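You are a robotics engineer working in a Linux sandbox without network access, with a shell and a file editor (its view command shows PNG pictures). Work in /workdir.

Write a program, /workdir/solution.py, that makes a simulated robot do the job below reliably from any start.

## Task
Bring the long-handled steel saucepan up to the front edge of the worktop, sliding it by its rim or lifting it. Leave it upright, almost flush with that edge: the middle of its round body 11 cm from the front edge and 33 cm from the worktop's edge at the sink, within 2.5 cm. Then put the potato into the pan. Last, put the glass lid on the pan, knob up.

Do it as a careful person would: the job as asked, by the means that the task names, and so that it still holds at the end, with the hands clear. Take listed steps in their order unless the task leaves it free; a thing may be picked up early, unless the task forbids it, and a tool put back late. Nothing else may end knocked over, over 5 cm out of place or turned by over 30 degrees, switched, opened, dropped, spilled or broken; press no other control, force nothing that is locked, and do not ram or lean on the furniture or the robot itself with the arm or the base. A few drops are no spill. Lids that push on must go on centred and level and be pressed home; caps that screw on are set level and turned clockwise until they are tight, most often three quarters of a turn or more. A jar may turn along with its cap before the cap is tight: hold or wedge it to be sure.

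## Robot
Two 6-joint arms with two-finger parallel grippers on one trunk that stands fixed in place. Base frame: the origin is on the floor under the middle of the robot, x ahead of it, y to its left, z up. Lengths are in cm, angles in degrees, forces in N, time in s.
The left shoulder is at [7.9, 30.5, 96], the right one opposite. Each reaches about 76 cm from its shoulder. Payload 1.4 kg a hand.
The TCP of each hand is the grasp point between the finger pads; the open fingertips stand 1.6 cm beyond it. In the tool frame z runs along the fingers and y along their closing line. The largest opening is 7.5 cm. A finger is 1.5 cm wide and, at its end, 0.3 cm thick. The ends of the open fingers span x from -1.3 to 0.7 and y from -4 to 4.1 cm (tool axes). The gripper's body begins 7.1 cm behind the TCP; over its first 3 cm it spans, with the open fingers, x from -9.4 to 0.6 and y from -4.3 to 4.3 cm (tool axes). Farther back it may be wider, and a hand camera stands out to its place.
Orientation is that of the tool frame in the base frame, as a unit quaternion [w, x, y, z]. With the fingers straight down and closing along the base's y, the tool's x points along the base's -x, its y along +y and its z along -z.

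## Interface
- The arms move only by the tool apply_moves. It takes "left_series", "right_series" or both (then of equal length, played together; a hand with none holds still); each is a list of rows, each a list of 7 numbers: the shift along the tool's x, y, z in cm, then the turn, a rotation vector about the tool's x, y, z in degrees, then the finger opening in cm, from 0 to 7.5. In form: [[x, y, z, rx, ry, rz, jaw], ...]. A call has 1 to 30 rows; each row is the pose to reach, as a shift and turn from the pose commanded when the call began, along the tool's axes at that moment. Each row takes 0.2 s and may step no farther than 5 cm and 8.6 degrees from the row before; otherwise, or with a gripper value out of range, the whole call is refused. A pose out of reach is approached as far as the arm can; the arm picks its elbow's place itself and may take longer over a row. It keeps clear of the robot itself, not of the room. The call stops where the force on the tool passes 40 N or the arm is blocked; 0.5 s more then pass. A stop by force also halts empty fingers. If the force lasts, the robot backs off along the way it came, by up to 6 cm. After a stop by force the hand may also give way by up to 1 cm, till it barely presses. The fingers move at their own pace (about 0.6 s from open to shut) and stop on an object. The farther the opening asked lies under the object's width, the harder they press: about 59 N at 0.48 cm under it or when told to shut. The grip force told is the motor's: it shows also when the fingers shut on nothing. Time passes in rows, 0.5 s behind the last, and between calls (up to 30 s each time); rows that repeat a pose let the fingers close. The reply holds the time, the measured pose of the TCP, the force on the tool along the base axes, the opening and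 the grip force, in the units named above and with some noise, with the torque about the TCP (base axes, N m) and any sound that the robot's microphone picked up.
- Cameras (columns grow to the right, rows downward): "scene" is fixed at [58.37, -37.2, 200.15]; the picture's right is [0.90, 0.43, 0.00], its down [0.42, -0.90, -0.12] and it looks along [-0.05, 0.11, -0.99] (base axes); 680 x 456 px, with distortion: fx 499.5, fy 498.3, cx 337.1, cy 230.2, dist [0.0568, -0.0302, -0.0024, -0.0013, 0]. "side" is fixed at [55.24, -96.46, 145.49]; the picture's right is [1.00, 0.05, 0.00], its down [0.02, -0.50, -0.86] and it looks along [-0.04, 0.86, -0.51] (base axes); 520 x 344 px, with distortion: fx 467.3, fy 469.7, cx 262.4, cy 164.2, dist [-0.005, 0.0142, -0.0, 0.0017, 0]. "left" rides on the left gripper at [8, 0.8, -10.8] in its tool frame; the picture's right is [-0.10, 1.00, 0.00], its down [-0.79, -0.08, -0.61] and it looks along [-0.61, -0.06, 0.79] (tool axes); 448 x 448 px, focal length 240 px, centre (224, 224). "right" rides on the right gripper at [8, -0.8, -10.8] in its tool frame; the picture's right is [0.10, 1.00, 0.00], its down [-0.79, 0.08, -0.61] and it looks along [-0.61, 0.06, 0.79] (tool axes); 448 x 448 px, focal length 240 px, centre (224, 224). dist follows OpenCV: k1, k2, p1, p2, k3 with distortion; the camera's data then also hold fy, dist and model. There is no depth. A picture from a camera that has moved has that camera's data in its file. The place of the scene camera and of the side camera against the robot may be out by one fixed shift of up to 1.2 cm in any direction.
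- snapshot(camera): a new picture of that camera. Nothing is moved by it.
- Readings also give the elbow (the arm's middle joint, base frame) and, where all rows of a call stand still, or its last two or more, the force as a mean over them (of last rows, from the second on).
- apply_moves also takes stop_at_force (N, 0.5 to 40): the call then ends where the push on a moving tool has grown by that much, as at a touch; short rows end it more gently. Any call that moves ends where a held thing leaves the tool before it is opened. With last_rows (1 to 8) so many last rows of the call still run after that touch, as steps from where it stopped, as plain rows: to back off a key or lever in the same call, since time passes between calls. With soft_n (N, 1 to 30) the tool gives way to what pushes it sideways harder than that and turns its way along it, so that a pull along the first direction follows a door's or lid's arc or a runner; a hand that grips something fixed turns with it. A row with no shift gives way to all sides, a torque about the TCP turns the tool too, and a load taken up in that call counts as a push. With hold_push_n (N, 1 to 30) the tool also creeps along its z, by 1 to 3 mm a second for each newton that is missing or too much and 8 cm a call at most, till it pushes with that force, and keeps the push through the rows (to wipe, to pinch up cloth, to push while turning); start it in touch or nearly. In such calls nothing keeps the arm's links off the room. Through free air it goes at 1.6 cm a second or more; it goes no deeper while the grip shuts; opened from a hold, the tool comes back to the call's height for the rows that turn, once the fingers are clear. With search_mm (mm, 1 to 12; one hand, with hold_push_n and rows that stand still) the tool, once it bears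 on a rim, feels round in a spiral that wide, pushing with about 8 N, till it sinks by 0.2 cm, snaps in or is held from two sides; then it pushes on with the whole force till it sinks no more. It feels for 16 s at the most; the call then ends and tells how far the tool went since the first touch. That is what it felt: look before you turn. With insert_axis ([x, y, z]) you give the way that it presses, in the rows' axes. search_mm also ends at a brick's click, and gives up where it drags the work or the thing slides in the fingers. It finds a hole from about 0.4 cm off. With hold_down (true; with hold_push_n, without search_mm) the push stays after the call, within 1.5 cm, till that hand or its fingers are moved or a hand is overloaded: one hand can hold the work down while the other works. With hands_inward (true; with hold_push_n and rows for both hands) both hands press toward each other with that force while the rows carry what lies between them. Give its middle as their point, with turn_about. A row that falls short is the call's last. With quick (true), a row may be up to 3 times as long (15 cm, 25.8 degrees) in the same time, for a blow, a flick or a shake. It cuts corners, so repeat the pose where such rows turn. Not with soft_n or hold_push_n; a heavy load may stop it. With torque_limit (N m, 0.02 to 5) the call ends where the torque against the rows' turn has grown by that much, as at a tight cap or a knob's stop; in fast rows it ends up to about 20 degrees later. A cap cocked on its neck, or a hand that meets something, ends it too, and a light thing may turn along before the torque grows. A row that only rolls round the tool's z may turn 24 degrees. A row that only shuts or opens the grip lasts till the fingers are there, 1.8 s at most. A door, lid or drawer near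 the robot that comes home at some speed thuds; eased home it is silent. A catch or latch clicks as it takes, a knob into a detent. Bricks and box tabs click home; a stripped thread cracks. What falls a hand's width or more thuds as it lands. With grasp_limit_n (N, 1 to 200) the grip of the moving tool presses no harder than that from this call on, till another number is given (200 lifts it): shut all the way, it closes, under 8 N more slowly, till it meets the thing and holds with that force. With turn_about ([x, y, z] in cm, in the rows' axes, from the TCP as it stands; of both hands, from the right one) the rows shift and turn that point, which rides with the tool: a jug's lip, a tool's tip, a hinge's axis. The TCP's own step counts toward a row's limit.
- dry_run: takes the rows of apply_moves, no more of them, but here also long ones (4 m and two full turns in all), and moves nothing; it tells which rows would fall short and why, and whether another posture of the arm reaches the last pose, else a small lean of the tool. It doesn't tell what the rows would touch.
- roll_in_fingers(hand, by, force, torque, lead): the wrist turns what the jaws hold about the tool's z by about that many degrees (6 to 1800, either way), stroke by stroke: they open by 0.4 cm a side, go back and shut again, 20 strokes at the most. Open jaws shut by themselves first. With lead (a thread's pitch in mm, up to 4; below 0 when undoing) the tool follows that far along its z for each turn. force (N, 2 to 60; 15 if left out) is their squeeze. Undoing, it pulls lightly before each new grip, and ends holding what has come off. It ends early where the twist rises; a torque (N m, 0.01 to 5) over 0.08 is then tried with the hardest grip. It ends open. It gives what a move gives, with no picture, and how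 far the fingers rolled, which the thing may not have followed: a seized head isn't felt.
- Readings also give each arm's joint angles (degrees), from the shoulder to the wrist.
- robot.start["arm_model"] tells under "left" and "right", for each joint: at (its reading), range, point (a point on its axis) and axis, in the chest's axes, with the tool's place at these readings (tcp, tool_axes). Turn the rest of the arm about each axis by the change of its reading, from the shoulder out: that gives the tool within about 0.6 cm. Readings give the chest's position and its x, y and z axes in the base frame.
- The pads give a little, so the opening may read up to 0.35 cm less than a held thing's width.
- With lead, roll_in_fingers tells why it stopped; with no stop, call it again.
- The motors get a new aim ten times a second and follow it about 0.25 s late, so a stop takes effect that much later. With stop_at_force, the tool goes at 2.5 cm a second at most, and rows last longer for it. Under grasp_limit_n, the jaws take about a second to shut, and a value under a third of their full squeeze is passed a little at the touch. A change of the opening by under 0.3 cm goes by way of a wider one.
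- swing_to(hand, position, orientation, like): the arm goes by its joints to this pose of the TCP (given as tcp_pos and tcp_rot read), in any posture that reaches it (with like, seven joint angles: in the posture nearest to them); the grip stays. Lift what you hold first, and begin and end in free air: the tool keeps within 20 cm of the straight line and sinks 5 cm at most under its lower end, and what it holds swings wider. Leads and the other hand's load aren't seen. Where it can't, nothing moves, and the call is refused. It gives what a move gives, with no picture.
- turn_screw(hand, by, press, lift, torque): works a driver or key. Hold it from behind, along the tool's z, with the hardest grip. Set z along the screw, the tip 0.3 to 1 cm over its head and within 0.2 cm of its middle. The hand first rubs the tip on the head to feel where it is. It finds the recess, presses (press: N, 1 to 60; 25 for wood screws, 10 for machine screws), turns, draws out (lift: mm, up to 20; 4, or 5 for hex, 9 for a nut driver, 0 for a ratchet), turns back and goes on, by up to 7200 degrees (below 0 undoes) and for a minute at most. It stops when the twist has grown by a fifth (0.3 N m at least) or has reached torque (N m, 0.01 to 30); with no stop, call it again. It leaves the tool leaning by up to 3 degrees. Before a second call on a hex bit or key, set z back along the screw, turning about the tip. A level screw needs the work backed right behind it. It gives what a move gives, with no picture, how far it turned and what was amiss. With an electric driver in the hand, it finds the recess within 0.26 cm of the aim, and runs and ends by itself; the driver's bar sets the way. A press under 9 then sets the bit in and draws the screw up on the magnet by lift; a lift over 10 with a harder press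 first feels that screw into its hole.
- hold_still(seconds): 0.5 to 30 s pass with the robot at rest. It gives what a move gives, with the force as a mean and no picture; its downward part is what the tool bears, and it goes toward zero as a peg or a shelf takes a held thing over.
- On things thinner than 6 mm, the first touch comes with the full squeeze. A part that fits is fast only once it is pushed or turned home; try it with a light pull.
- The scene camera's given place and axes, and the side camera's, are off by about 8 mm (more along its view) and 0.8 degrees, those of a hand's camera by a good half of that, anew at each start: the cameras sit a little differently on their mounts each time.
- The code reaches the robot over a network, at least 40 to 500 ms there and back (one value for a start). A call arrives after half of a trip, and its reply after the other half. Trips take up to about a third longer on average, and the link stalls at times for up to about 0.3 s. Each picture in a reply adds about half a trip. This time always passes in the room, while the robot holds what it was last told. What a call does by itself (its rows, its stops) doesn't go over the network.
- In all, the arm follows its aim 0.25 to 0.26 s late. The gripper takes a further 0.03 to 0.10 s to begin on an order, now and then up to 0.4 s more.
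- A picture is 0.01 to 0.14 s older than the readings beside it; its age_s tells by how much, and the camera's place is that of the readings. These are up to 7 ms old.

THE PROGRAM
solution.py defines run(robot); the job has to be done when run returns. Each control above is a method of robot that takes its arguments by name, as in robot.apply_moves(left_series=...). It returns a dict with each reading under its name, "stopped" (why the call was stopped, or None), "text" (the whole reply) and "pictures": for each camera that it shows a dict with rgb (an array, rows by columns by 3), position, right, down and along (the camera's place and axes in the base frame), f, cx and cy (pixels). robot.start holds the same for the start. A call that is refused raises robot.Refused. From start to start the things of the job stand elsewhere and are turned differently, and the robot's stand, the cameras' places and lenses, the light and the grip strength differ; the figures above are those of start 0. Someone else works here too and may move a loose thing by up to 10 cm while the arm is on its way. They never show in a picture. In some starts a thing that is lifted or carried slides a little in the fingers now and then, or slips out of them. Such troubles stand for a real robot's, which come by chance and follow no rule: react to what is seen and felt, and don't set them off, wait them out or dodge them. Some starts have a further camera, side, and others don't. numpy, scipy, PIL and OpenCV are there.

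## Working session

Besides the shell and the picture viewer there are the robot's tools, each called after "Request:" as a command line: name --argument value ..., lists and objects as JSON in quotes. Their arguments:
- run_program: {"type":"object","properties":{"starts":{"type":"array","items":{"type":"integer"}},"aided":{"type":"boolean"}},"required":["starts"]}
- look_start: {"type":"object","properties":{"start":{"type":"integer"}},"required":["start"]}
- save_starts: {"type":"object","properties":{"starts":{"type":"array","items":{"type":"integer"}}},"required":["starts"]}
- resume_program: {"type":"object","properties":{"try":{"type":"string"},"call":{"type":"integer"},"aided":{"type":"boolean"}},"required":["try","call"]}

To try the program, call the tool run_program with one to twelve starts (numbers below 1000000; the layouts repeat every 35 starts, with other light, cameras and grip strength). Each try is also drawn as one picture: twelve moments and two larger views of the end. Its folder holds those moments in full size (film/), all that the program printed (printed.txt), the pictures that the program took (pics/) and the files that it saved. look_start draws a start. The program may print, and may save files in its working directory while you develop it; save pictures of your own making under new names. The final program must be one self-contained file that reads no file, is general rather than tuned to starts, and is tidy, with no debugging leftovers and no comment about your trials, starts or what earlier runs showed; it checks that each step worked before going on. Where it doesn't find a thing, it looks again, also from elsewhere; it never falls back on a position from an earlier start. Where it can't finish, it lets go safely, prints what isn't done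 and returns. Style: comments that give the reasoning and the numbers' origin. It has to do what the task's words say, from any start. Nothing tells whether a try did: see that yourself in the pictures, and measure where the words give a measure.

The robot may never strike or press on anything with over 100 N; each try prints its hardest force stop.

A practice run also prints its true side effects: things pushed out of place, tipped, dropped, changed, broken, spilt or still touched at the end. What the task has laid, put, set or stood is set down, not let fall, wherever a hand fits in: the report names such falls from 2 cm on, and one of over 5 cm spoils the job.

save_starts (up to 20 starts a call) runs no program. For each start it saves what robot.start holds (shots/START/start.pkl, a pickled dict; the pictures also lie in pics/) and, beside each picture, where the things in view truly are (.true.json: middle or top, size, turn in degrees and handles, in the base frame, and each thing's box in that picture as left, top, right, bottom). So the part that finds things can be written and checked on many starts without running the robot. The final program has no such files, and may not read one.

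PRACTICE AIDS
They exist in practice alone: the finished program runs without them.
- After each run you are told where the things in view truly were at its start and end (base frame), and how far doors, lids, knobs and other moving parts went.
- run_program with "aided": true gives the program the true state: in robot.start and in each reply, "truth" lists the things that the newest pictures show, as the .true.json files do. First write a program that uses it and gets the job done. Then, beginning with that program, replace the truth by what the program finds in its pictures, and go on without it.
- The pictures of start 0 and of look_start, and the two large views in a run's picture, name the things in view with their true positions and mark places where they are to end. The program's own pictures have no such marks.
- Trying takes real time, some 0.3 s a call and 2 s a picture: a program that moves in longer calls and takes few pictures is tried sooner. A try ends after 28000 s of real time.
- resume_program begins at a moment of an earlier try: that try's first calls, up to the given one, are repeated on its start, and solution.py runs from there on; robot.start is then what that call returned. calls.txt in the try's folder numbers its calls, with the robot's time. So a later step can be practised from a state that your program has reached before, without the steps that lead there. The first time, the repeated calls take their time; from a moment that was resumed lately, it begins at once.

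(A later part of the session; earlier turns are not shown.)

```bash
cd /workdir/dev; cat p2_arm.py p3_plan.py
```

```text
# ---------------------------------------------------------------- arms

# What a hand carries: its radius, the least opening that means it is still there, and the
# grip as it was taken (TCP and tool axes, with the thing standing on the worktop).
Load = namedtuple("Load", "name radius least_width point axes")

TRAVEL_Z = TOP + 19    # hand and hand camera pass over the covered pan at this height


class Arm:
    def __init__(self, robot, side):
        self.robot, self.side, self.readings = robot, side, robot.start
        self.jaw, self.load = OPEN, None
        self.aim = self.point, self.axes    # the commanded pose, which the soft joints trail
        self.finger_fits = []

        # The arm is a turntable, three joints in one upright plane, and a wrist that swings
        # sideways and rolls. Its sizes and limits come from the robot's own model.
        model = robot.start["arm_model"][side]
        chest = np.array(robot.start["chest position"])
        joints, last_axis = np.array(model["point"]) + chest, np.array(model["axis"][6])
        tcp, axes = np.array(model["tcp"]) + chest, np.array(model["tool_axes"]).T
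        wrist = joints[6] + last_axis * ((joints[5] - joints[6]) @ last_axis)
        self.base = at(joints[0], joints[1][2])
        self.shoulder_out = length(joints[1] - self.base)
        self.wrist = (wrist - tcp) @ axes
        self.links = length([joints[3] - joints[1], joints[4] - joints[3], wrist - joints[4]])
        used = [1, 3, 4, 5, 6]
        zeros = np.array(model["at"])[used] - self.joint_angles(tcp, axes)
        self.limits = np.array(model["range"])[used] - zeros[:, None]
        self.limits[3:] -= self.limits[3:].mean(axis=1, keepdims=True)
        self.limits[1, 0] = 20    # a straighter elbow can't correct its reach

    @property
    def point(self):
        return np.array(self.readings[self.side + "_tcp_pos"])

    @property
    def axes(self):
        return Rotation.from_quat(np.roll(self.readings[self.side + "_tcp_rot"], -1)).as_matrix()

    @property
    def width(self):
        return self.readings[self.side + "_gripper_width"]

    def toward(self, point):
        return bearing(point - self.base)

    def joint_angles(self, point, axes):
        """Shoulder, elbow and the wrist's pitch, swing and roll for a pose."""
        wrist, fingers = point + axes @ self.wrist - self.base, axes[:, 2]
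        ahead, left = unit(bearing(wrist)), unit(bearing(wrist) + 90)
        pitch = np.arctan2(fingers @ ahead, fingers[2]) % (2 * np.pi)
        upper, fore, last = self.links
        out = wrist @ ahead - self.shoulder_out - last * np.sin(pitch)
        up = wrist[2] - last * np.cos(pitch)
        cosine = (out ** 2 + up ** 2 - upper ** 2 - fore ** 2) / (2 * upper * fore)
        elbow = np.arccos(np.clip(cosine, -1, 1))
        shoulder = np.arctan2(out, up) - np.arctan2(fore * np.sin(elbow), upper + fore * np.cos(elbow))
        unrolled = ahead * np.cos(pitch) - UP * np.sin(pitch)
        return np.degrees([shoulder, elbow, pitch - shoulder - elbow,
                           np.arcsin(np.clip(fingers @ left, -1, 1)),
                           np.arctan2(axes[:, 1] @ unrolled, axes[:, 0] @ unrolled)])

    def slack(self, point, axes):
        """Degrees left to the nearest joint limit; below 0 the pose is out of reach."""
        angles = self.joint_angles(point, axes)
        return min((angles - self.limits[:, 0]).min(), (self.limits[:, 1] - angles).min())

    def leaned(self, point, axes):
        """These axes, leaned outward just enough: high or far, the hand can't point down."""
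        hinge = unit(self.toward(point) - 90)
        leans = (turn(hinge * lean) @ axes for lean in range(0, 80, 2))
        return next((lean for lean in leans if self.slack(point, lean) > 3), axes)

    def play(self, rows, aim=None, **options):
        """Every motion passes here, so a lost load or a stop is never overlooked."""
        options[self.side + "_series"] = np.array(rows, float).tolist()
        self.readings = self.robot.apply_moves(**options)
        self.aim = (self.point, self.axes) if self.readings["stopped"] else aim or self.aim
        if self.load and self.width < self.load.least_width:
            name, self.load = self.load.name, None
            raise Setback(f"the {name} slipped out of the fingers")
        if self.readings["stopped"]:
            raise Setback(self.readings["stopped"])

    def move(self, point, axes=None, step=3.0):
        """Change the commanded pose by what the measured one lacks, so sag stays made up for."""
        axes = self.axes if axes is None else axes
        roll = self.joint_angles(self.point, self.axes)[4] - self.joint_angles(point, axes)[4]
        if abs(roll) > 150:    # the shorter way round may lead through the wrist's stop
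            self.move(self.point, self.axes @ turn([0, 0, np.sign(roll) * 90]))
        shift, change = point - self.point, axes @ self.axes.T
        aim_point, aim_axes = self.aim
        lag = aim_point - self.point, self.axes.T @ aim_axes
        row = np.r_[shift @ aim_axes, turn_vector(change) @ aim_axes]
        count = max(length(row[:3]) / step, length(row[3:]) / min(7, 3 * step))
        count = int(np.clip(np.ceil(count), 1, 30))
        rows = [[*row * (i + 1) / count, self.jaw] for i in range(count)]
        try:  #DEV
            self.play(rows, (aim_point + shift, change @ aim_axes))  #DEV>
        finally:  #DEV
            note("   ", self.side[0], "to", point, "err", self.point - point, turn_vector(self.axes @ (self.axes if axes is None else axes).T), "lag", self.aim[0] - self.point, "F", self.readings[self.side + "_wrist_force"], "w", self.width, self.readings["stopped"] or "", [v for k, v in self.readings.items() if "out of reach" in k or "sound" in k or "heard" in k] or "")  #DEV
        if "out of reach" in self.readings["text"]:    # the command then ends where the arm did
            self.aim = self.point + lag[0], self.axes @ lag[1]

    def settle(self, point, axes, step=3.0, within=0.2):
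        """Go to a pose in free air, and take out what friction and load leave undone."""
        for _ in range(4):
            self.move(point, axes, step)
            if length(self.point - point) < within and length(turn_vector(axes @ self.axes.T)) < 6 * within:
                return
        if length(self.point - point) > within + 1:
            raise Setback(f"the {self.side} hand does not get to its place")

    def reach_in(self, point, axes, step):
        """Go down to a pose and tell if it was reached. A hand that lands early isn't pushed on."""
        self.move(point, axes, step)
        for within in (0.25, 0.6):
            if length(self.point - point) > within and self.point[2] < point[2] + 1.5:
                self.move(point, axes)
        return length(self.point - point) < 1

    def rise(self, z):
        if z > self.point[2] + 1:
            self.move(at(self.point, z), self.leaned(at(self.point, z), self.axes))

    def travel(self, point, axes):
        """With an empty hand: up, across and down."""
        above = at(point, max(TRAVEL_Z, point[2]))
        self.rise(TRAVEL_Z)
        self.move(above, self.leaned(above, axes))
        self.settle(point, self.leaned(point, axes), within=0.5)

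    def grip(self, force):
        self.jaw = 0
        self.play([[0] * 7] * 4, grasp_limit_n=force)
        note("    grip", self.width, self.readings[self.side + "_grip_force"], self.point)  #DEV
        return self.width

    def release(self, opening=OPEN):
        self.jaw, self.load = opening, None
        self.play([[0] * 6 + [opening]] * 3)
        note("    open", self.width, self.point, [v for k, v in self.readings.items() if "sound" in k or "heard" in k] or "")  #DEV

    def park(self):
        """Up and out to the robot's side, where the arm hides nothing from the scene camera."""
        heading = 55 if self.side == "left" else -55
        place = at(self.base + 30 * unit(heading), TRAVEL_Z)
        if length(self.point - place) > 3:
            self.rise(TOP + 11)
            self.rise(TRAVEL_Z)
            self.jaw = OPEN
            self.move(place, tool(heading, 35))
            self.aim = self.point, self.axes

    def look(self):
        """A view from the hand's camera, put right on its mount by where it sees the fingers."""
        view = View(self.robot.snapshot(camera=self.side)["pictures"][self.side], self.point)
        if self.width > OPEN - 0.15 and len(self.finger_fits) < 3:
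            found = fit(view, finger_outline, self.point, 0.4, 0.3, self.axes)
            self.finger_fits.append((found.score, *(found.point - self.point) @ self.axes))
            note("  fingers", np.array(self.finger_fits[-1]))  #DEV
        score, *offset = max(self.finger_fits, default=(0, 0, 0, 0))
        if score > 0.35:
            view.eye -= self.axes @ offset
        return view


# ---------------------------------------------------------------- choosing grips
#
# Each planner tries a range of poses. Their merit rises with the slack in the joints and
# the hand's clearance, up to what the arm's errors call for, and falls with the hand's tilt.

PINCH_DEPTH = 1.4    # the TCP under the rim: past its flare, on the straight wall


class Things(namedtuple("Things", "goal pan handle potato potato_heading lid")):
    """pan is the middle of its rim, potato its middle, lid the middle of its foot."""

    @property
    def filled(self):
        return apart(self.potato, self.pan) < WALL_R

    @property
    def covered(self):
        return is_high(self.lid)

    def in_pans_way(self, point, radius):
        return to_segment(point[..., :2], self.pan[:2], self.goal[:2]) < PAN_R + radius

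    def potato_to_handle(self):
        end = self.pan + HANDLE_END * unit(self.handle)
        return to_segment(self.potato[:2], self.pan[:2], end[:2])


def is_high(lid):
    """Whether the lid lies on the pan rather than on the worktop."""
    return lid[2] > (TOP + RIM_Z) / 2


def clearance(point, axes, jaw, things, touching=None):
    """The least gap between the hand, taken as a set of balls, and what it is not to touch."""
    h = jaw / 2
    sides = [(-0.3, h + 0.2, 1, 0.6), (-0.6, h + 0.4, -1, 0.8), (-0.4, h + 0.9, -3.5, 1),
             (-2.2, h + 0.7, -3.5, 1), (-0.4, h + 1.8, -6.2, 1), (-4, h + 1.5, -6.2, 1),
             (-0.9, 2.8, -8.6, 1.5), (-4.4, 2.8, -8.6, 1.5), (-7.9, 2.8, -8.6, 1.5)]
    middle = [(-0.9, 0, -8.6, 1.5), (-7.9, 0, -8.6, 1.5), (-4.4, 0, -13, 3.5), (-4.4, 0, -18, 4.5),
              (2, 0, -11.5, 1), (4.5, 0, -11.2, 1.2), (8.3, 0, -11.2, 2.4)]    # body, wrist, camera
    balls = np.vstack([sides, np.array(sides) * [1, -1, 1, 1], middle])
    points, fingers = point + balls[:, :3] @ axes.T, balls[:, 2] > -5
    z = points[:, 2]

    def over_disc(middle, radius, top):
        return np.hypot((apart(points, middle) - radius).clip(0), (z - top).clip(0))

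    wall = np.hypot(apart(points, things.pan) - 8.55, (z - RIM_Z).clip(0)) - 0.35
    along = unit(things.handle)
    gaps = [np.where(fingers, np.inf, z - TOP),
            np.where(fingers & (touching == "pan"), np.inf, wall),
            to_segment(points, things.pan + PAN_R * along - UP, things.pan + 24.5 * along - UP) - 1.2]
    if touching != "potato":
        gaps.append(over_disc(things.potato, 1.9, things.potato[2]) - POTATO[2] / 2)
    if touching != "lid":
        gaps += [over_disc(things.lid, LID_R, things.lid[2] + 2.5), over_disc(things.lid, 2, things.lid[2] + 5.8)]
    return (np.min(gaps, axis=0) - balls[:, 3]).min()


def best_of(options, what):
    """Options are tuples that begin with their merit."""
    if not options:
        raise Setback(f"neither arm reaches {what}")
    return max(options, key=lambda option: option[0])[1:]


def slid(things, point, axes, swing, part):
    """The pose of a hand on the pan, and the things, that part of the way to the goal."""
    turned = turn(UP * swing * part)
    pan = things.pan + at(things.goal - things.pan, 0) * part
    there = things._replace(pan=pan, handle=things.handle + swing * part)
    return pan + turned @ (point - things.pan), turned @ axes, there


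def slide_margins(arm, point, axes, things):
    """Slack in the joints, with room to rise off the rim, and the hand's clearance."""
    slack = min(arm.slack(point, axes), arm.slack(point + 4 * UP, axes) + 5)
    return slack, clearance(point, axes, 5, things, "pan") if slack > 5 else 0


def plan_slide(arms, things):
    """An arm, its pinch on the rim, and how far to turn the pan on the way.

    Far out the hand can't point down, so it straddles the wall and is tilted along it. The
    turn takes the handle away from the potato. A pull along the wall makes the pan swivel
    in the pinch and lag by 2 cm, so the slide should end square to the wall.
    """
    options = []
    way = at(things.goal - things.pan, 0)
    swing_cost = 0.04 if length(way) > 12 else 0.15
    for arm, side, off, tilt in itertools.product(arms, (1, -1), range(-20, 91, 10), range(10, 76, 5)):
        heading = arm.toward(things.pan) + side * off
        axes = tool(heading, tilt)
        point = things.pan + WALL_R * unit(heading + 90 * side) - PINCH_DEPTH * UP
        if slide_margins(arm, point, axes, things)[1] < 0.5:
            continue
        for handle in {np.clip(things.handle, -90, 0), *range(-90, 1, 15)}:    # over free worktop
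            swing = wrap(handle - things.handle)
            stages = [slid(things, point, axes, swing, part) for part in np.linspace(0, 1, 4)]
            slack, gap = np.min([slide_margins(arm, *stage) for stage in stages], axis=0)
            if gap > 0.5:
                along_wall = abs(unit(heading + swing) @ unit(bearing(way)))
                free = 0 if things.filled else min(stages[-1][2].potato_to_handle(), 15)
                merit = (0.3 * min(slack, 20) + 3 * min(gap, 2.5) + free
                         - 0.1 * tilt - swing_cost * abs(swing) - 8 * along_wall ** 2)
                options.append((merit, arm, point, axes, swing))
    return best_of(options, "the pan's rim")


def half_height(turned):
    """Half the potato's height, with its length along the first column of turned."""
    return length(turned[2] * POTATO) / 2


def plan_potato(arms, things, into_pan):
    """An arm, its axes for a grip across the potato, and its pose in the pan."""
    options = []
    lying = turn(UP * things.potato_heading)
    for arm in arms:
        picks, puts = [], []
        for flip, tilt, lean in itertools.product((0, 180), range(-30, 51, 5), range(-30, 31, 5)):
            axes = tool(things.potato_heading + flip, tilt) @ turn([lean, 0, 0])
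            back = things.potato - 5 * axes[:, 2]
            slack = min(arm.slack(things.potato, axes), arm.slack(back, axes) + 3)
            if slack > 6:
                gap = min(clearance(p, axes, OPEN, things, "potato") for p in (things.potato, back))
                if gap > -0.3:
                    picks.append((0.2 * min(slack, 15) + 3 * min(gap, 2) - 0.06 * abs(tilt) - 0.2 * abs(lean), axes))
        heading = arm.toward(things.pan)
        for tilt, roll, short in itertools.product(range(0, 41, 5), range(-60, 61, 30), (0, 1, 2)):
            axes = tool(heading, tilt, roll)
            point = at(things.pan, FLOOR_Z + POTATO[2] / 2) - short * unit(heading)
            slack = arm.slack(point + UP, axes)
            if slack > 4:
                gap = min(clearance(p, arm.leaned(p, axes), OPEN, things, "potato") for p in (point, point + 3 * UP))
                askew = np.degrees(abs(axes[2, 1]))
                puts.append((0.2 * min(slack, 12) + 5 * min(gap, 1.5) - 0.05 * tilt - 0.2 * askew - 0.3 * short,
                             -short * unit(heading), axes))
        if not into_pan:
            options += [(merit, arm, axes, None, None) for merit, axes in picks]
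            continue
        for pick, put in itertools.product(picks, puts):
            on_end = half_height(put[2] @ pick[1].T @ lying) - POTATO[2] / 2
            options.append((pick[0] + put[0] - 3 * on_end, arm, pick[1], put[1], put[2]))
    return best_of(options, "the potato")


def stand_off(axes):
    """From a lid on the pan back toward the camera, till it sees the whole rim through the glass."""
    way = axes @ CAMERA + (KNOB_H - 1) * UP
    return at(0.45 * way, max(0.45 * way[2], 3.2))


def plan_lid(arms, things, onto_pan):
    """An arm, and its axes at the knob where the lid is and where it goes, equally tilted.

    Beyond a tilt of 45 degrees the camera sinks toward the lid's plane and sees it poorly.
    """
    options = []
    knob, seat = things.lid + KNOB_H * UP, things.pan + (KNOB_H - SEAT_DEPTH) * UP
    for arm, tilt in itertools.product(arms, range(26, 63, 2)):
        ends = []
        for point in (knob, seat) if onto_pan else (knob,):
            choices = []
            for off in range(-60, 61, 15):
                axes = tool(arm.toward(point) + off, tilt)
                slack = min(arm.slack(point, axes), arm.slack(point + 2 * UP, axes))
                gap = clearance(point, axes, OPEN, things, "lid") if slack > 3 else 0
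                if gap > 0:
                    choices.append((0.3 * min(slack, 15) + 3 * min(gap, 2.5) - 0.01 * abs(off), axes))
            ends.append(max(choices, key=lambda choice: choice[0], default=None))
        if all(ends):
            merit = ends[0][0] + ends[-1][0] - 0.1 * tilt - 0.5 * max(tilt - 45, 0)
            options.append((merit, arm, ends[0][1], ends[-1][1]))
    return best_of(options, "the lid's knob")
```

```bash
cd /workdir/dev; cat p4_job.py tail.py; cat mk.sh sb.sh pv.py
```

```text
# ---------------------------------------------------------------- the job

class Job:
    def __init__(self, robot):
        self.robot = robot
        self.arms = [Arm(robot, "left"), Arm(robot, "right")]
        self.corner = None          # of the worktop, with its heading, as the scene camera has it
        self.seen = None            # the things, as the scene camera has them
        self.shift = np.zeros(3)    # from there to where the hands find them
        self.leeway = 4.5           # the most that shift is believed to be
        self.slides = 0
        self.seated = False         # the lid was seen to lie level in the pan's rim

    @property
    def things(self):
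        """The things, where the hands find them."""
        names = "goal", "pan", "potato", "lid"
        return self.seen._replace(**{name: getattr(self.seen, name) + self.shift for name in names})

    def on_worktop(self, places):
        """From distances to the front edge and to the sink, and heights over the worktop."""
        corner, heading = self.corner
        return corner + places @ turn(UP * heading).T

    # Looking

    def fixed_view(self, camera):
        return View(self.robot.snapshot(camera=camera)["pictures"][camera])

    def views(self):
        """Ever more views of the worktop, each with its shift against the scene camera."""
        for camera in ("scene", "scene", "side"):
            if camera in self.robot.start["pictures"]:
                view = self.fixed_view(camera)
                if camera == "scene":    # no other camera has enough of both edges in view
                    self.corner = self.corner or find_corner(view)
                if self.corner and not DEBUG.get("blind"):  #DEV
                    yield view, 0  #DEV
                continue  #DEV
                if self.corner:
                    yield view, 0
        if not self.corner:
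            raise Setback("the worktop's edges are not to be seen")
        for arm in self.arms:
            for heading in (0, -35, 35):
                arm.travel(at(arm.base + 27 * unit(heading), TOP + 24), tool(heading, 25))
                yield arm.look(), self.shift
            arm.park()

    def survey(self):
        """Find all things afresh. What one view doesn't show is looked for in the next."""
        self.shift = self.shift / 2    # it may hold a move that a thing made between two looks
        found = {}
        for view, shift in self.views():
            places = self.on_worktop(grid(np.arange(2, 52, 0.8), np.arange(0, 80, 0.8)))
            pan, lid = find_pan_and_lid(view, places)
            potato = find_potato(view, places + POTATO[2] / 2 * UP)
            note("  view", pan, lid, potato)  #DEV
            if pan is not None and "pan" not in found:
                found.update(pan=at(pan - shift, RIM_Z), handle=find_handle(view, pan))
            if lid is not None and "lid" not in found:
                found.update(lid=at(lid - shift, RIM_Z - SEAT_DEPTH if is_high(lid) else TOP))
                if is_high(lid) and pan is not None and self.seen and self.seen.filled:
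                    potato = at(pan, self.seen.potato[2]), 0    # the knob now hides it
            if potato is not None and "potato" not in found:
                found.update(potato=potato[0] - shift, potato_heading=potato[1])
            missing = [name for name in ("pan", "potato", "lid") if name not in found]
            if not missing:
                break
        else:
            raise Setback(f"the {' and the '.join(missing)} can't be found")
        self.seen = Things(self.on_worktop(np.array([FROM_FRONT, FROM_SINK, 0])), **found)
        self.seated = self.seated and self.seen.covered
        if self.seated:    # the lid then tells the pan's place better than the rim it hides
            self.seen = self.seen._replace(pan=at(self.seen.lid, RIM_Z))
        note("SURVEY", *self.seen, "pan off", self.seen.pan - self.seen.goal)  #DEV

    def sight(self, view, name, outline, least=0.25):
        """Find the pan or the lid in a hand's picture."""
        found = locate(view, outline, getattr(self.things, name), reach=7, least=least)
        if found is None:
            raise Setback(f"the {name} is not where it was")
        self.confirm(name, levelled(view, found)[0])
        return found

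    def confirm(self, name, point):
        """Take a hand camera's word for a thing's place, as far as the cameras can disagree."""
        shift = at(point - getattr(self.seen, name), 0)
        note("  confirm", name, point, "shift", shift)  #DEV
        if length(shift) > self.leeway:
            self.leeway += 1    # if it keeps happening, the cameras do disagree that much
            raise Setback(f"the {name} has been moved")
        self.shift = shift

    # The pan

    def slide_pan(self):
        arm = plan_slide(self.arms, self.things)[0]
        heading = arm.toward(self.things.pan)
        arm.travel(at(self.things.pan, TRAVEL_Z) - 12 * unit(heading), tool(heading, 35))
        view = arm.look()
        rim, error = levelled(view, self.sight(view, "pan", pan_outline))
        things = self.things
        _, point, axes, swing = plan_slide([arm], things)
        note("  slide plan", arm.side, point, "heading", bearing(axes[:, 2]), "tilt", angle_between(axes[:, 2], -UP), "swing", swing, "way", things.goal - things.pan)  #DEV
        point, axes = point + (rim[2] - RIM_Z) * UP, error.T @ axes

        # A last look before going down, from 5 cm over the rim; only part of it is in view.
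        arm.jaw = 5.5
        arm.travel(point + at(-4 * axes[:, 2], max(5.5, 7 - (axes @ CAMERA)[2])), axes)
        view = arm.look()
        again = locate(view, pan_outline, arm.point + (rim - arm.point) @ error, error.T, least=0.14)
        if again is None or apart(levelled(view, again)[0], rim) > 2.5:
            raise Setback("the pan is not where it was")

        # The wall with its flare is 0.5 to 1.1 cm thick; a harder pinch on it tips the pan.
        if not arm.reach_in(point, axes, 1.2) or not 0.15 < arm.grip(30) < 2:
            raise Setback("the fingers missed the pan's rim")
        point, axes = arm.point, arm.axes
        for part in (0.5, 1):
            target, turned, _ = slid(things, point, axes, swing, part)
            arm.move(target, turned, 1.2)
        if apart(arm.point, target) > 0.6:
            arm.move(target, turned)
        arm.release(4.5)
        self.slides += 1

    # The potato

    def pick_potato(self, into_pan):
        """Grip it across its width, looking again at each stage of the approach."""
        arm, axes, *_ = plan_potato(self.arms, self.things, into_pan)
        point = self.things.potato
        arm.travel(at(point - 5 * axes[:, 2], RIM_Z + 5), axes)
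        for back in (5.5, 2.8, 0):
            view = arm.look()
            found = find_potato(view, around(point, 3 + back / 2))
            note("  potato", found, DEBUG["contrast"], DEBUG["area"])  #DEV
            show(view, None, None)  #DEV
            if found is None or apart(found[0], point) > 1.5 + back:
                raise Setback("the potato is not where it was")
            point = found[0]
            if back > 5:
                self.confirm("potato", point)
                _, axes, *put = plan_potato([arm], self.things, into_pan)
                note("  potato plan", arm.side, "heading", bearing(-axes[:, 0]), "tilt", angle_between(axes[:, 2], -UP), "lean", np.degrees(axes[2, 1]))  #DEV
            if back:
                arm.settle(point - back * axes[:, 2], axes, 2)
        if not arm.reach_in(point, axes, 0.8) or not 4.8 < arm.grip(40) < 7.3:
            raise Setback("the fingers missed the potato")
        arm.load = Load("potato", POTATO[0] / 2, 3.5, arm.point, arm.axes)
        return arm, *put

    def put_potato(self):
        arm, offset, axes = self.pick_potato(True)
        grip = arm.load
        high = RIM_Z + 6    # it hangs at most 4.5 cm under the TCP
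        arm.settle(at(grip.point, high), arm.leaned(at(grip.point, high), grip.axes), 2, within=1)
        over = at(self.things.pan + offset, high) - 3 * unit(arm.toward(self.things.pan))
        arm.settle(over, arm.leaned(over, axes), 2, within=0.5)
        view = arm.look()
        rim, error = levelled(view, self.sight(view, "pan", pan_outline, least=0.2))

        # Down to the pan's floor, so that it is set there and doesn't fall.
        turned = axes @ grip.axes.T @ turn(UP * self.seen.potato_heading)
        height = half_height(turned) + grip.point[2] - self.seen.potato[2]
        point = rim + offset + (FLOOR_Z - RIM_Z + height) * UP
        way = [(p, arm.leaned(p, error.T @ axes)) for p in (at(point, high - 1), point + 4 * UP, point)]
        for pose in way:
            arm.move(*pose, 1.2)
        if arm.point[2] > point[2] + 0.3:
            arm.move(*way[-1])
        if length(arm.point - point) > 2:
            raise Setback("the potato does not get down into the pan")
        arm.look()  #DEV
        arm.release()
        for pose in way[1::-1]:
            arm.move(*pose, 1.5)

    # The lid

    def pick_lid(self, onto_pan):
        """Grip the knob's head (4 cm wide) square to the lid, also if that lies askew."""
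        arm, axes, _ = plan_lid(self.arms, self.things, onto_pan)
        lid = self.things.lid
        arm.travel(at(lid - 6 * unit(bearing(axes[:, 2])), max(RIM_Z + 4, lid[2] + 10)), axes)
        view = arm.look()
        lid, error = levelled(view, self.sight(view, "lid", lid_outline))
        _, axes, put_axes = plan_lid([arm], self.things, onto_pan)
        note("  lid plan", arm.side, "heading", bearing(axes[:, 2]), bearing(put_axes[:, 2]), "tilt", angle_between(axes[:, 2], -UP))  #DEV
        knob = lid + KNOB_H * UP
        arm.settle(knob - 2 * unit(bearing(axes[:, 2])) + 2.5 * UP, error.T @ axes, 2, within=0.5)
        found = Fit(knob - KNOB_H * error[2], error.T, 0)
        for _ in range(3):
            found = locate(arm.look(), lid_outline, found.point, found.axes)
            if found is None or length(found.point + KNOB_H * found.axes[:, 2] - knob) > 2:
                raise Setback("the lid is not where it was")
            knob = found.point + KNOB_H * found.axes[:, 2]
            if length(knob - arm.point) < 0.3:
                break
            arm.move(knob, found.axes @ axes, 1)
        self.seated = False
        if not 3.3 < arm.grip(200) < 4.5:    # the hardest grip, or the lid swings on its knob
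            raise Setback("the fingers missed the lid's knob")
        arm.load = Load("lid", LID_R, 1.5, arm.point + (TOP - self.seen.lid[2]) * UP, arm.axes)
        return arm, put_axes

    def aim_lid(self, arm):
        """The TCP's pose that seats the held lid, and the pan's fit.

        Lid and rim come from one picture, so the errors of hand and camera cancel, as does
        any slide of the knob in the fingers.
        """
        view = arm.look()
        up = arm.axes @ arm.load.axes[2]
        lid = locate(view, lid_outline, arm.point - KNOB_H * up, turn_onto(UP, up))
        if lid is None:
            raise Setback("the lid does not sit well in the fingers")
        note("  held", (lid.point + KNOB_H * lid.axes[:, 2] - arm.point) @ arm.axes, angle_between(up, lid.axes[:, 2]))  #DEV
        view.erase(lid_outline, lid)
        pan = self.sight(view, "pan", pan_outline, least=0.2)
        rim, error = levelled(view, pan)
        level = turn_onto(lid.axes[:, 2], pan.axes[:, 2])
        seat = rim - SEAT_DEPTH * UP - error @ level @ (lid.point - arm.point)
        note("  rel", error @ (lid.point + 2.9 * lid.axes[:, 2] - pan.point), "level", turn_vector(level), "seat", seat)  #DEV
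        return seat, level @ arm.axes, pan

    def put_lid(self):
        arm, axes = self.pick_lid(True)
        grip, things, start = arm.load, self.things, arm.point
        axes = turn(UP * (bearing(axes[:, 2]) - bearing(grip.axes[:, 2]))) @ grip.axes
        post = things.pan + (KNOB_H - SEAT_DEPTH) * UP + stand_off(axes)
        arm.settle(start + 2 * UP, grip.axes, 1, within=0.7)
        if not things.covered:    # come up 3 cm clear of the pan's flared rim
            start += unit(bearing(start - things.pan)) * max(0, PAN_R + LID_R + 3 - apart(start, things.pan))
        high = at(start, post[2] + 1.5)    # with room for the lid to tilt, if the hand has to lean
        arm.settle(high, arm.leaned(high, grip.axes), 2, within=0.7)
        for _ in range(3):
            arm.settle(post, axes, 2, within=0.4)
            seat, axes, pan = self.aim_lid(arm)
            post = seat + stand_off(axes)
            if length(turn_vector(axes @ arm.axes.T)) < 2 and length(post - arm.point) < 1:
                break
        viewpoint = arm.point, arm.axes

        # The rim's flare centres the lid from 0.4 cm off; the last step presses it home.
        arm.settle(seat + 1.8 * UP, axes, 1.5, within=0.15)
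        arm.look()  #DEV
        for height in (0.6, -0.1, -0.3):
            arm.move(seat + height * UP, axes, 0.5)
        arm.look()  #DEV
        arm.release()

        # Seen from the same spot, a lid caught on the rim is 4 to 6 degrees askew to the pan.
        arm.settle(*viewpoint, 1.5, within=0.4)
        lid = locate(arm.look(), lid_outline, pan.point - SEAT_DEPTH * UP, pan.axes)
        note("SEATED", lid and (angle_between(lid.axes[:, 2], pan.axes[:, 2]), lid.point - pan.point))  #DEV
        if lid is None or angle_between(lid.axes[:, 2], pan.axes[:, 2]) > 2.3 or apart(lid.point, pan.point) > 1:
            raise Setback("the lid does not lie level in the rim")
        self.seated = True

    # Making room, and getting out of trouble

    def set_aside(self, arm):
        """Set the load down at the nearest free place that is off the pan's way.

        The worktop is bare for 26 cm from its front edge and 77 cm from the sink.
        """
        load, things = arm.load, self.things
        other, room = (things.lid, LID_R) if load.name == "potato" else (things.potato, POTATO[0] / 2)
        edge = load.radius + 2
        places = grid(np.arange(edge, 26.5 - load.radius), np.arange(edge, 77 - load.radius))
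        places = self.on_worktop(places + (load.point[2] - TOP) * UP) + self.shift
        free = ~things.in_pans_way(places, load.radius + 3.5) & (apart(places, other) > edge + room)
        for place in sorted(places[free], key=lambda place: apart(place, load.point)):
            axes = turn(UP * (arm.toward(place) - arm.toward(load.point))) @ load.axes
            if arm.slack(place + UP, axes) > 2 and clearance(place, axes, OPEN, things, load.name) > 1:
                break
        else:
            place, axes = load.point, load.axes
        blocked = (to_segment(things.pan[:2], arm.point[:2], place[:2]) < PAN_R + load.radius
                   or any(clearance(p + 2 * UP, axes, OPEN, things, load.name) < 0
                          for p in np.linspace(at(arm.point, place[2]), place, 8)))
        z = place[2] + (RIM_Z - TOP + 2.5 if blocked else 2)
        for p, r in ((at(arm.point, max(z, arm.point[2])), arm.axes), (at(place, z), axes)):
            arm.settle(p, arm.leaned(p, r), 1.5, within=0.7)
        for _ in range(2):
            arm.move(place - 0.1 * UP, axes, 1)
        arm.look()  #DEV
        arm.release()
        arm.move(arm.point - 3 * axes[:, 2] + UP, step=1.5)

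    def move_lid_aside(self):
        self.set_aside(self.pick_lid(False)[0])

    def move_potato_aside(self):
        self.set_aside(self.pick_potato(False)[0])

    def clear_hands(self):
        for arm in self.arms:
            if arm.load:
                self.set_aside(arm)
            elif arm.jaw == 0:
                arm.release(min(arm.width + 4, OPEN))
            arm.park()

    # Deciding

    def pan_placed(self):
        """The task allows 2.5 cm and the look is good to 0.3; ask for less while it comes cheap."""
        allowed = 1.2 + 0.2 * self.slides + 0.5 * self.seen.filled + 0.3 * self.seated
        return apart(self.seen.pan, self.seen.goal) < min(allowed, 2.2)

    def next_step(self):
        seen = self.seen
        if not self.pan_placed() or (not seen.filled and seen.potato_to_handle() < 6 and self.slides < 4):
            if seen.in_pans_way(seen.lid, LID_R + 1):
                return self.move_lid_aside
            if not seen.filled and seen.in_pans_way(seen.potato, POTATO[0] / 2):
                return self.move_potato_aside
            return self.slide_pan
        if not seen.filled:
            return self.move_lid_aside if seen.covered else self.put_potato
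        return None if self.seated else self.put_lid

    def give_up(self):
        undone = [text for done, text in (
            (self.seen and self.pan_placed(), "the pan is not at the front edge"),
            (self.seen and self.seen.filled, "the potato is not in the pan"),
            (self.seated, "the lid is not on the pan")) if not done]
        for _ in range(3):
            try:
                self.clear_hands()
                break
            except (Setback, self.robot.Refused) as trouble:
                print("While letting go:", trouble)
        print("Not done:", "; ".join(undone) or "the last look could not confirm the result")


def run(robot):
    job = Job(robot)
    for rounds_left in range(15, -1, -1):    # three steps, and ample room to mend them
        try:
            job.clear_hands()
            job.survey()
            job.clear_hands()
            step = job.next_step()
            if step is None:
                print("Done: the pan stands at the front edge, with the potato in it and the lid on.")
                return
            note("STEP", step.__name__)  #DEV
            if rounds_left:
                step()
        except (Setback, robot.Refused) as trouble:
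            print("Looking again:", trouble)
            note("SETBACK", trouble)  #DEV
    job.give_up()




# ---- development harness
import pickle
np.set_printoptions(precision=2, suppress=True, linewidth=250)
_LOG = []; _OUT = []; _N = [0]
def note(*a):
    _OUT.append(" ".join(("%.2f" % x) if isinstance(x, float) else str(x) for x in a).replace("np.float64", "").replace("array", ""))
def show(view, outline, f):
    if outline is None: a = view.project(DEBUG["border"])
    else:
        M = outline((view.eye - f.point) @ f.axes); a = view.project(M[:, :3] @ f.axes.T + f.point)
    for e in _LOG[::-1]:
        if "pic" in e: e.setdefault("marks", []).append(a); break
class _Proxy:
    def __init__(s, robot): s.r = robot; s.start = robot.start; s.Refused = robot.Refused; s.st = {k: v for k, v in robot.start.items() if k not in ("pictures", "truth")}; _LOG.append(dict(st=s.st))
    def apply_moves(s, **kw):
        rep = s.r.apply_moves(**kw); _N[0] += 1; s.st = {k: v for k, v in rep.items() if k not in ("pictures", "truth")}; _LOG.append(dict(st=s.st)); return s.st
    def snapshot(s, camera):
        rep = s.r.snapshot(camera=camera); _N[0] += 1; T = {t["name"]: t for t in rep.get("truth", [])}
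        _LOG.append(dict(cam=camera, pic=rep["pictures"][camera], T=T, st=s.st, n=_N[0])); out = []
        for k, n in (("saucepan", "pan"), ("potato", "pot"), ("saucepan lid", "lid")):
            if k in T: out += [n, np.array(T[k]["centre"]) - (8.3 * unit(T[k]["yaw"]) if n == "pan" else 0), "y%d t%d" % (T[k]["yaw"], T[k]["tilt"])]
        note("#%d" % _N[0], camera, "t", s.st["time"], *out); return {"pictures": rep["pictures"]}
_run = run
def run(robot):
    try: _run(_Proxy(robot))
    finally:
        open("notes.txt", "w").write("\n".join(_OUT) + "\n"); pickle.dump(_LOG, open("log.pkl", "wb"))
cd /workdir/dev; cat p?_*.py tail.py > sol.py; cp sol.py ../solution.py
# usage: sb.sh run before maxcount
grep -m ${3:-1} -B ${2:-8} SETBACK /workdir/runs/$1/notes.txt | cut -c1-175
# usage: pv.py cols size run:n,n run:n ...
from common import *
import sys
ims=[]
for a in sys.argv[3:]:
    r,ns=a.split(':'); L=pickle.load(open(f'/workdir/runs/{r}/log.pkl','rb'))
    for n in ns.split(','):
        e=[e for e in L if e.get('n')==int(n)][0]; k=int(sys.argv[2])/e['pic']['rgb'].shape[1]
        im=cv2.resize(np.ascontiguousarray(e['pic']['rgb'][:,:,::-1]),None,fx=k,fy=k,interpolation=cv2.INTER_CUBIC)
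        for m,c in zip(e.get('marks',[]),[(0,0,255),(0,255,0),(255,0,0)]): dots(im,np.c_[m.real+.5,m.imag+.5],c,k)
        cv2.putText(im,r[9:]+' #'+n,(5,im.shape[0]-8),0,.6,(0,255,255),2); ims.append(im)
sheet(ims,int(sys.argv[1]),'/workdir/dev/v1.png')
```

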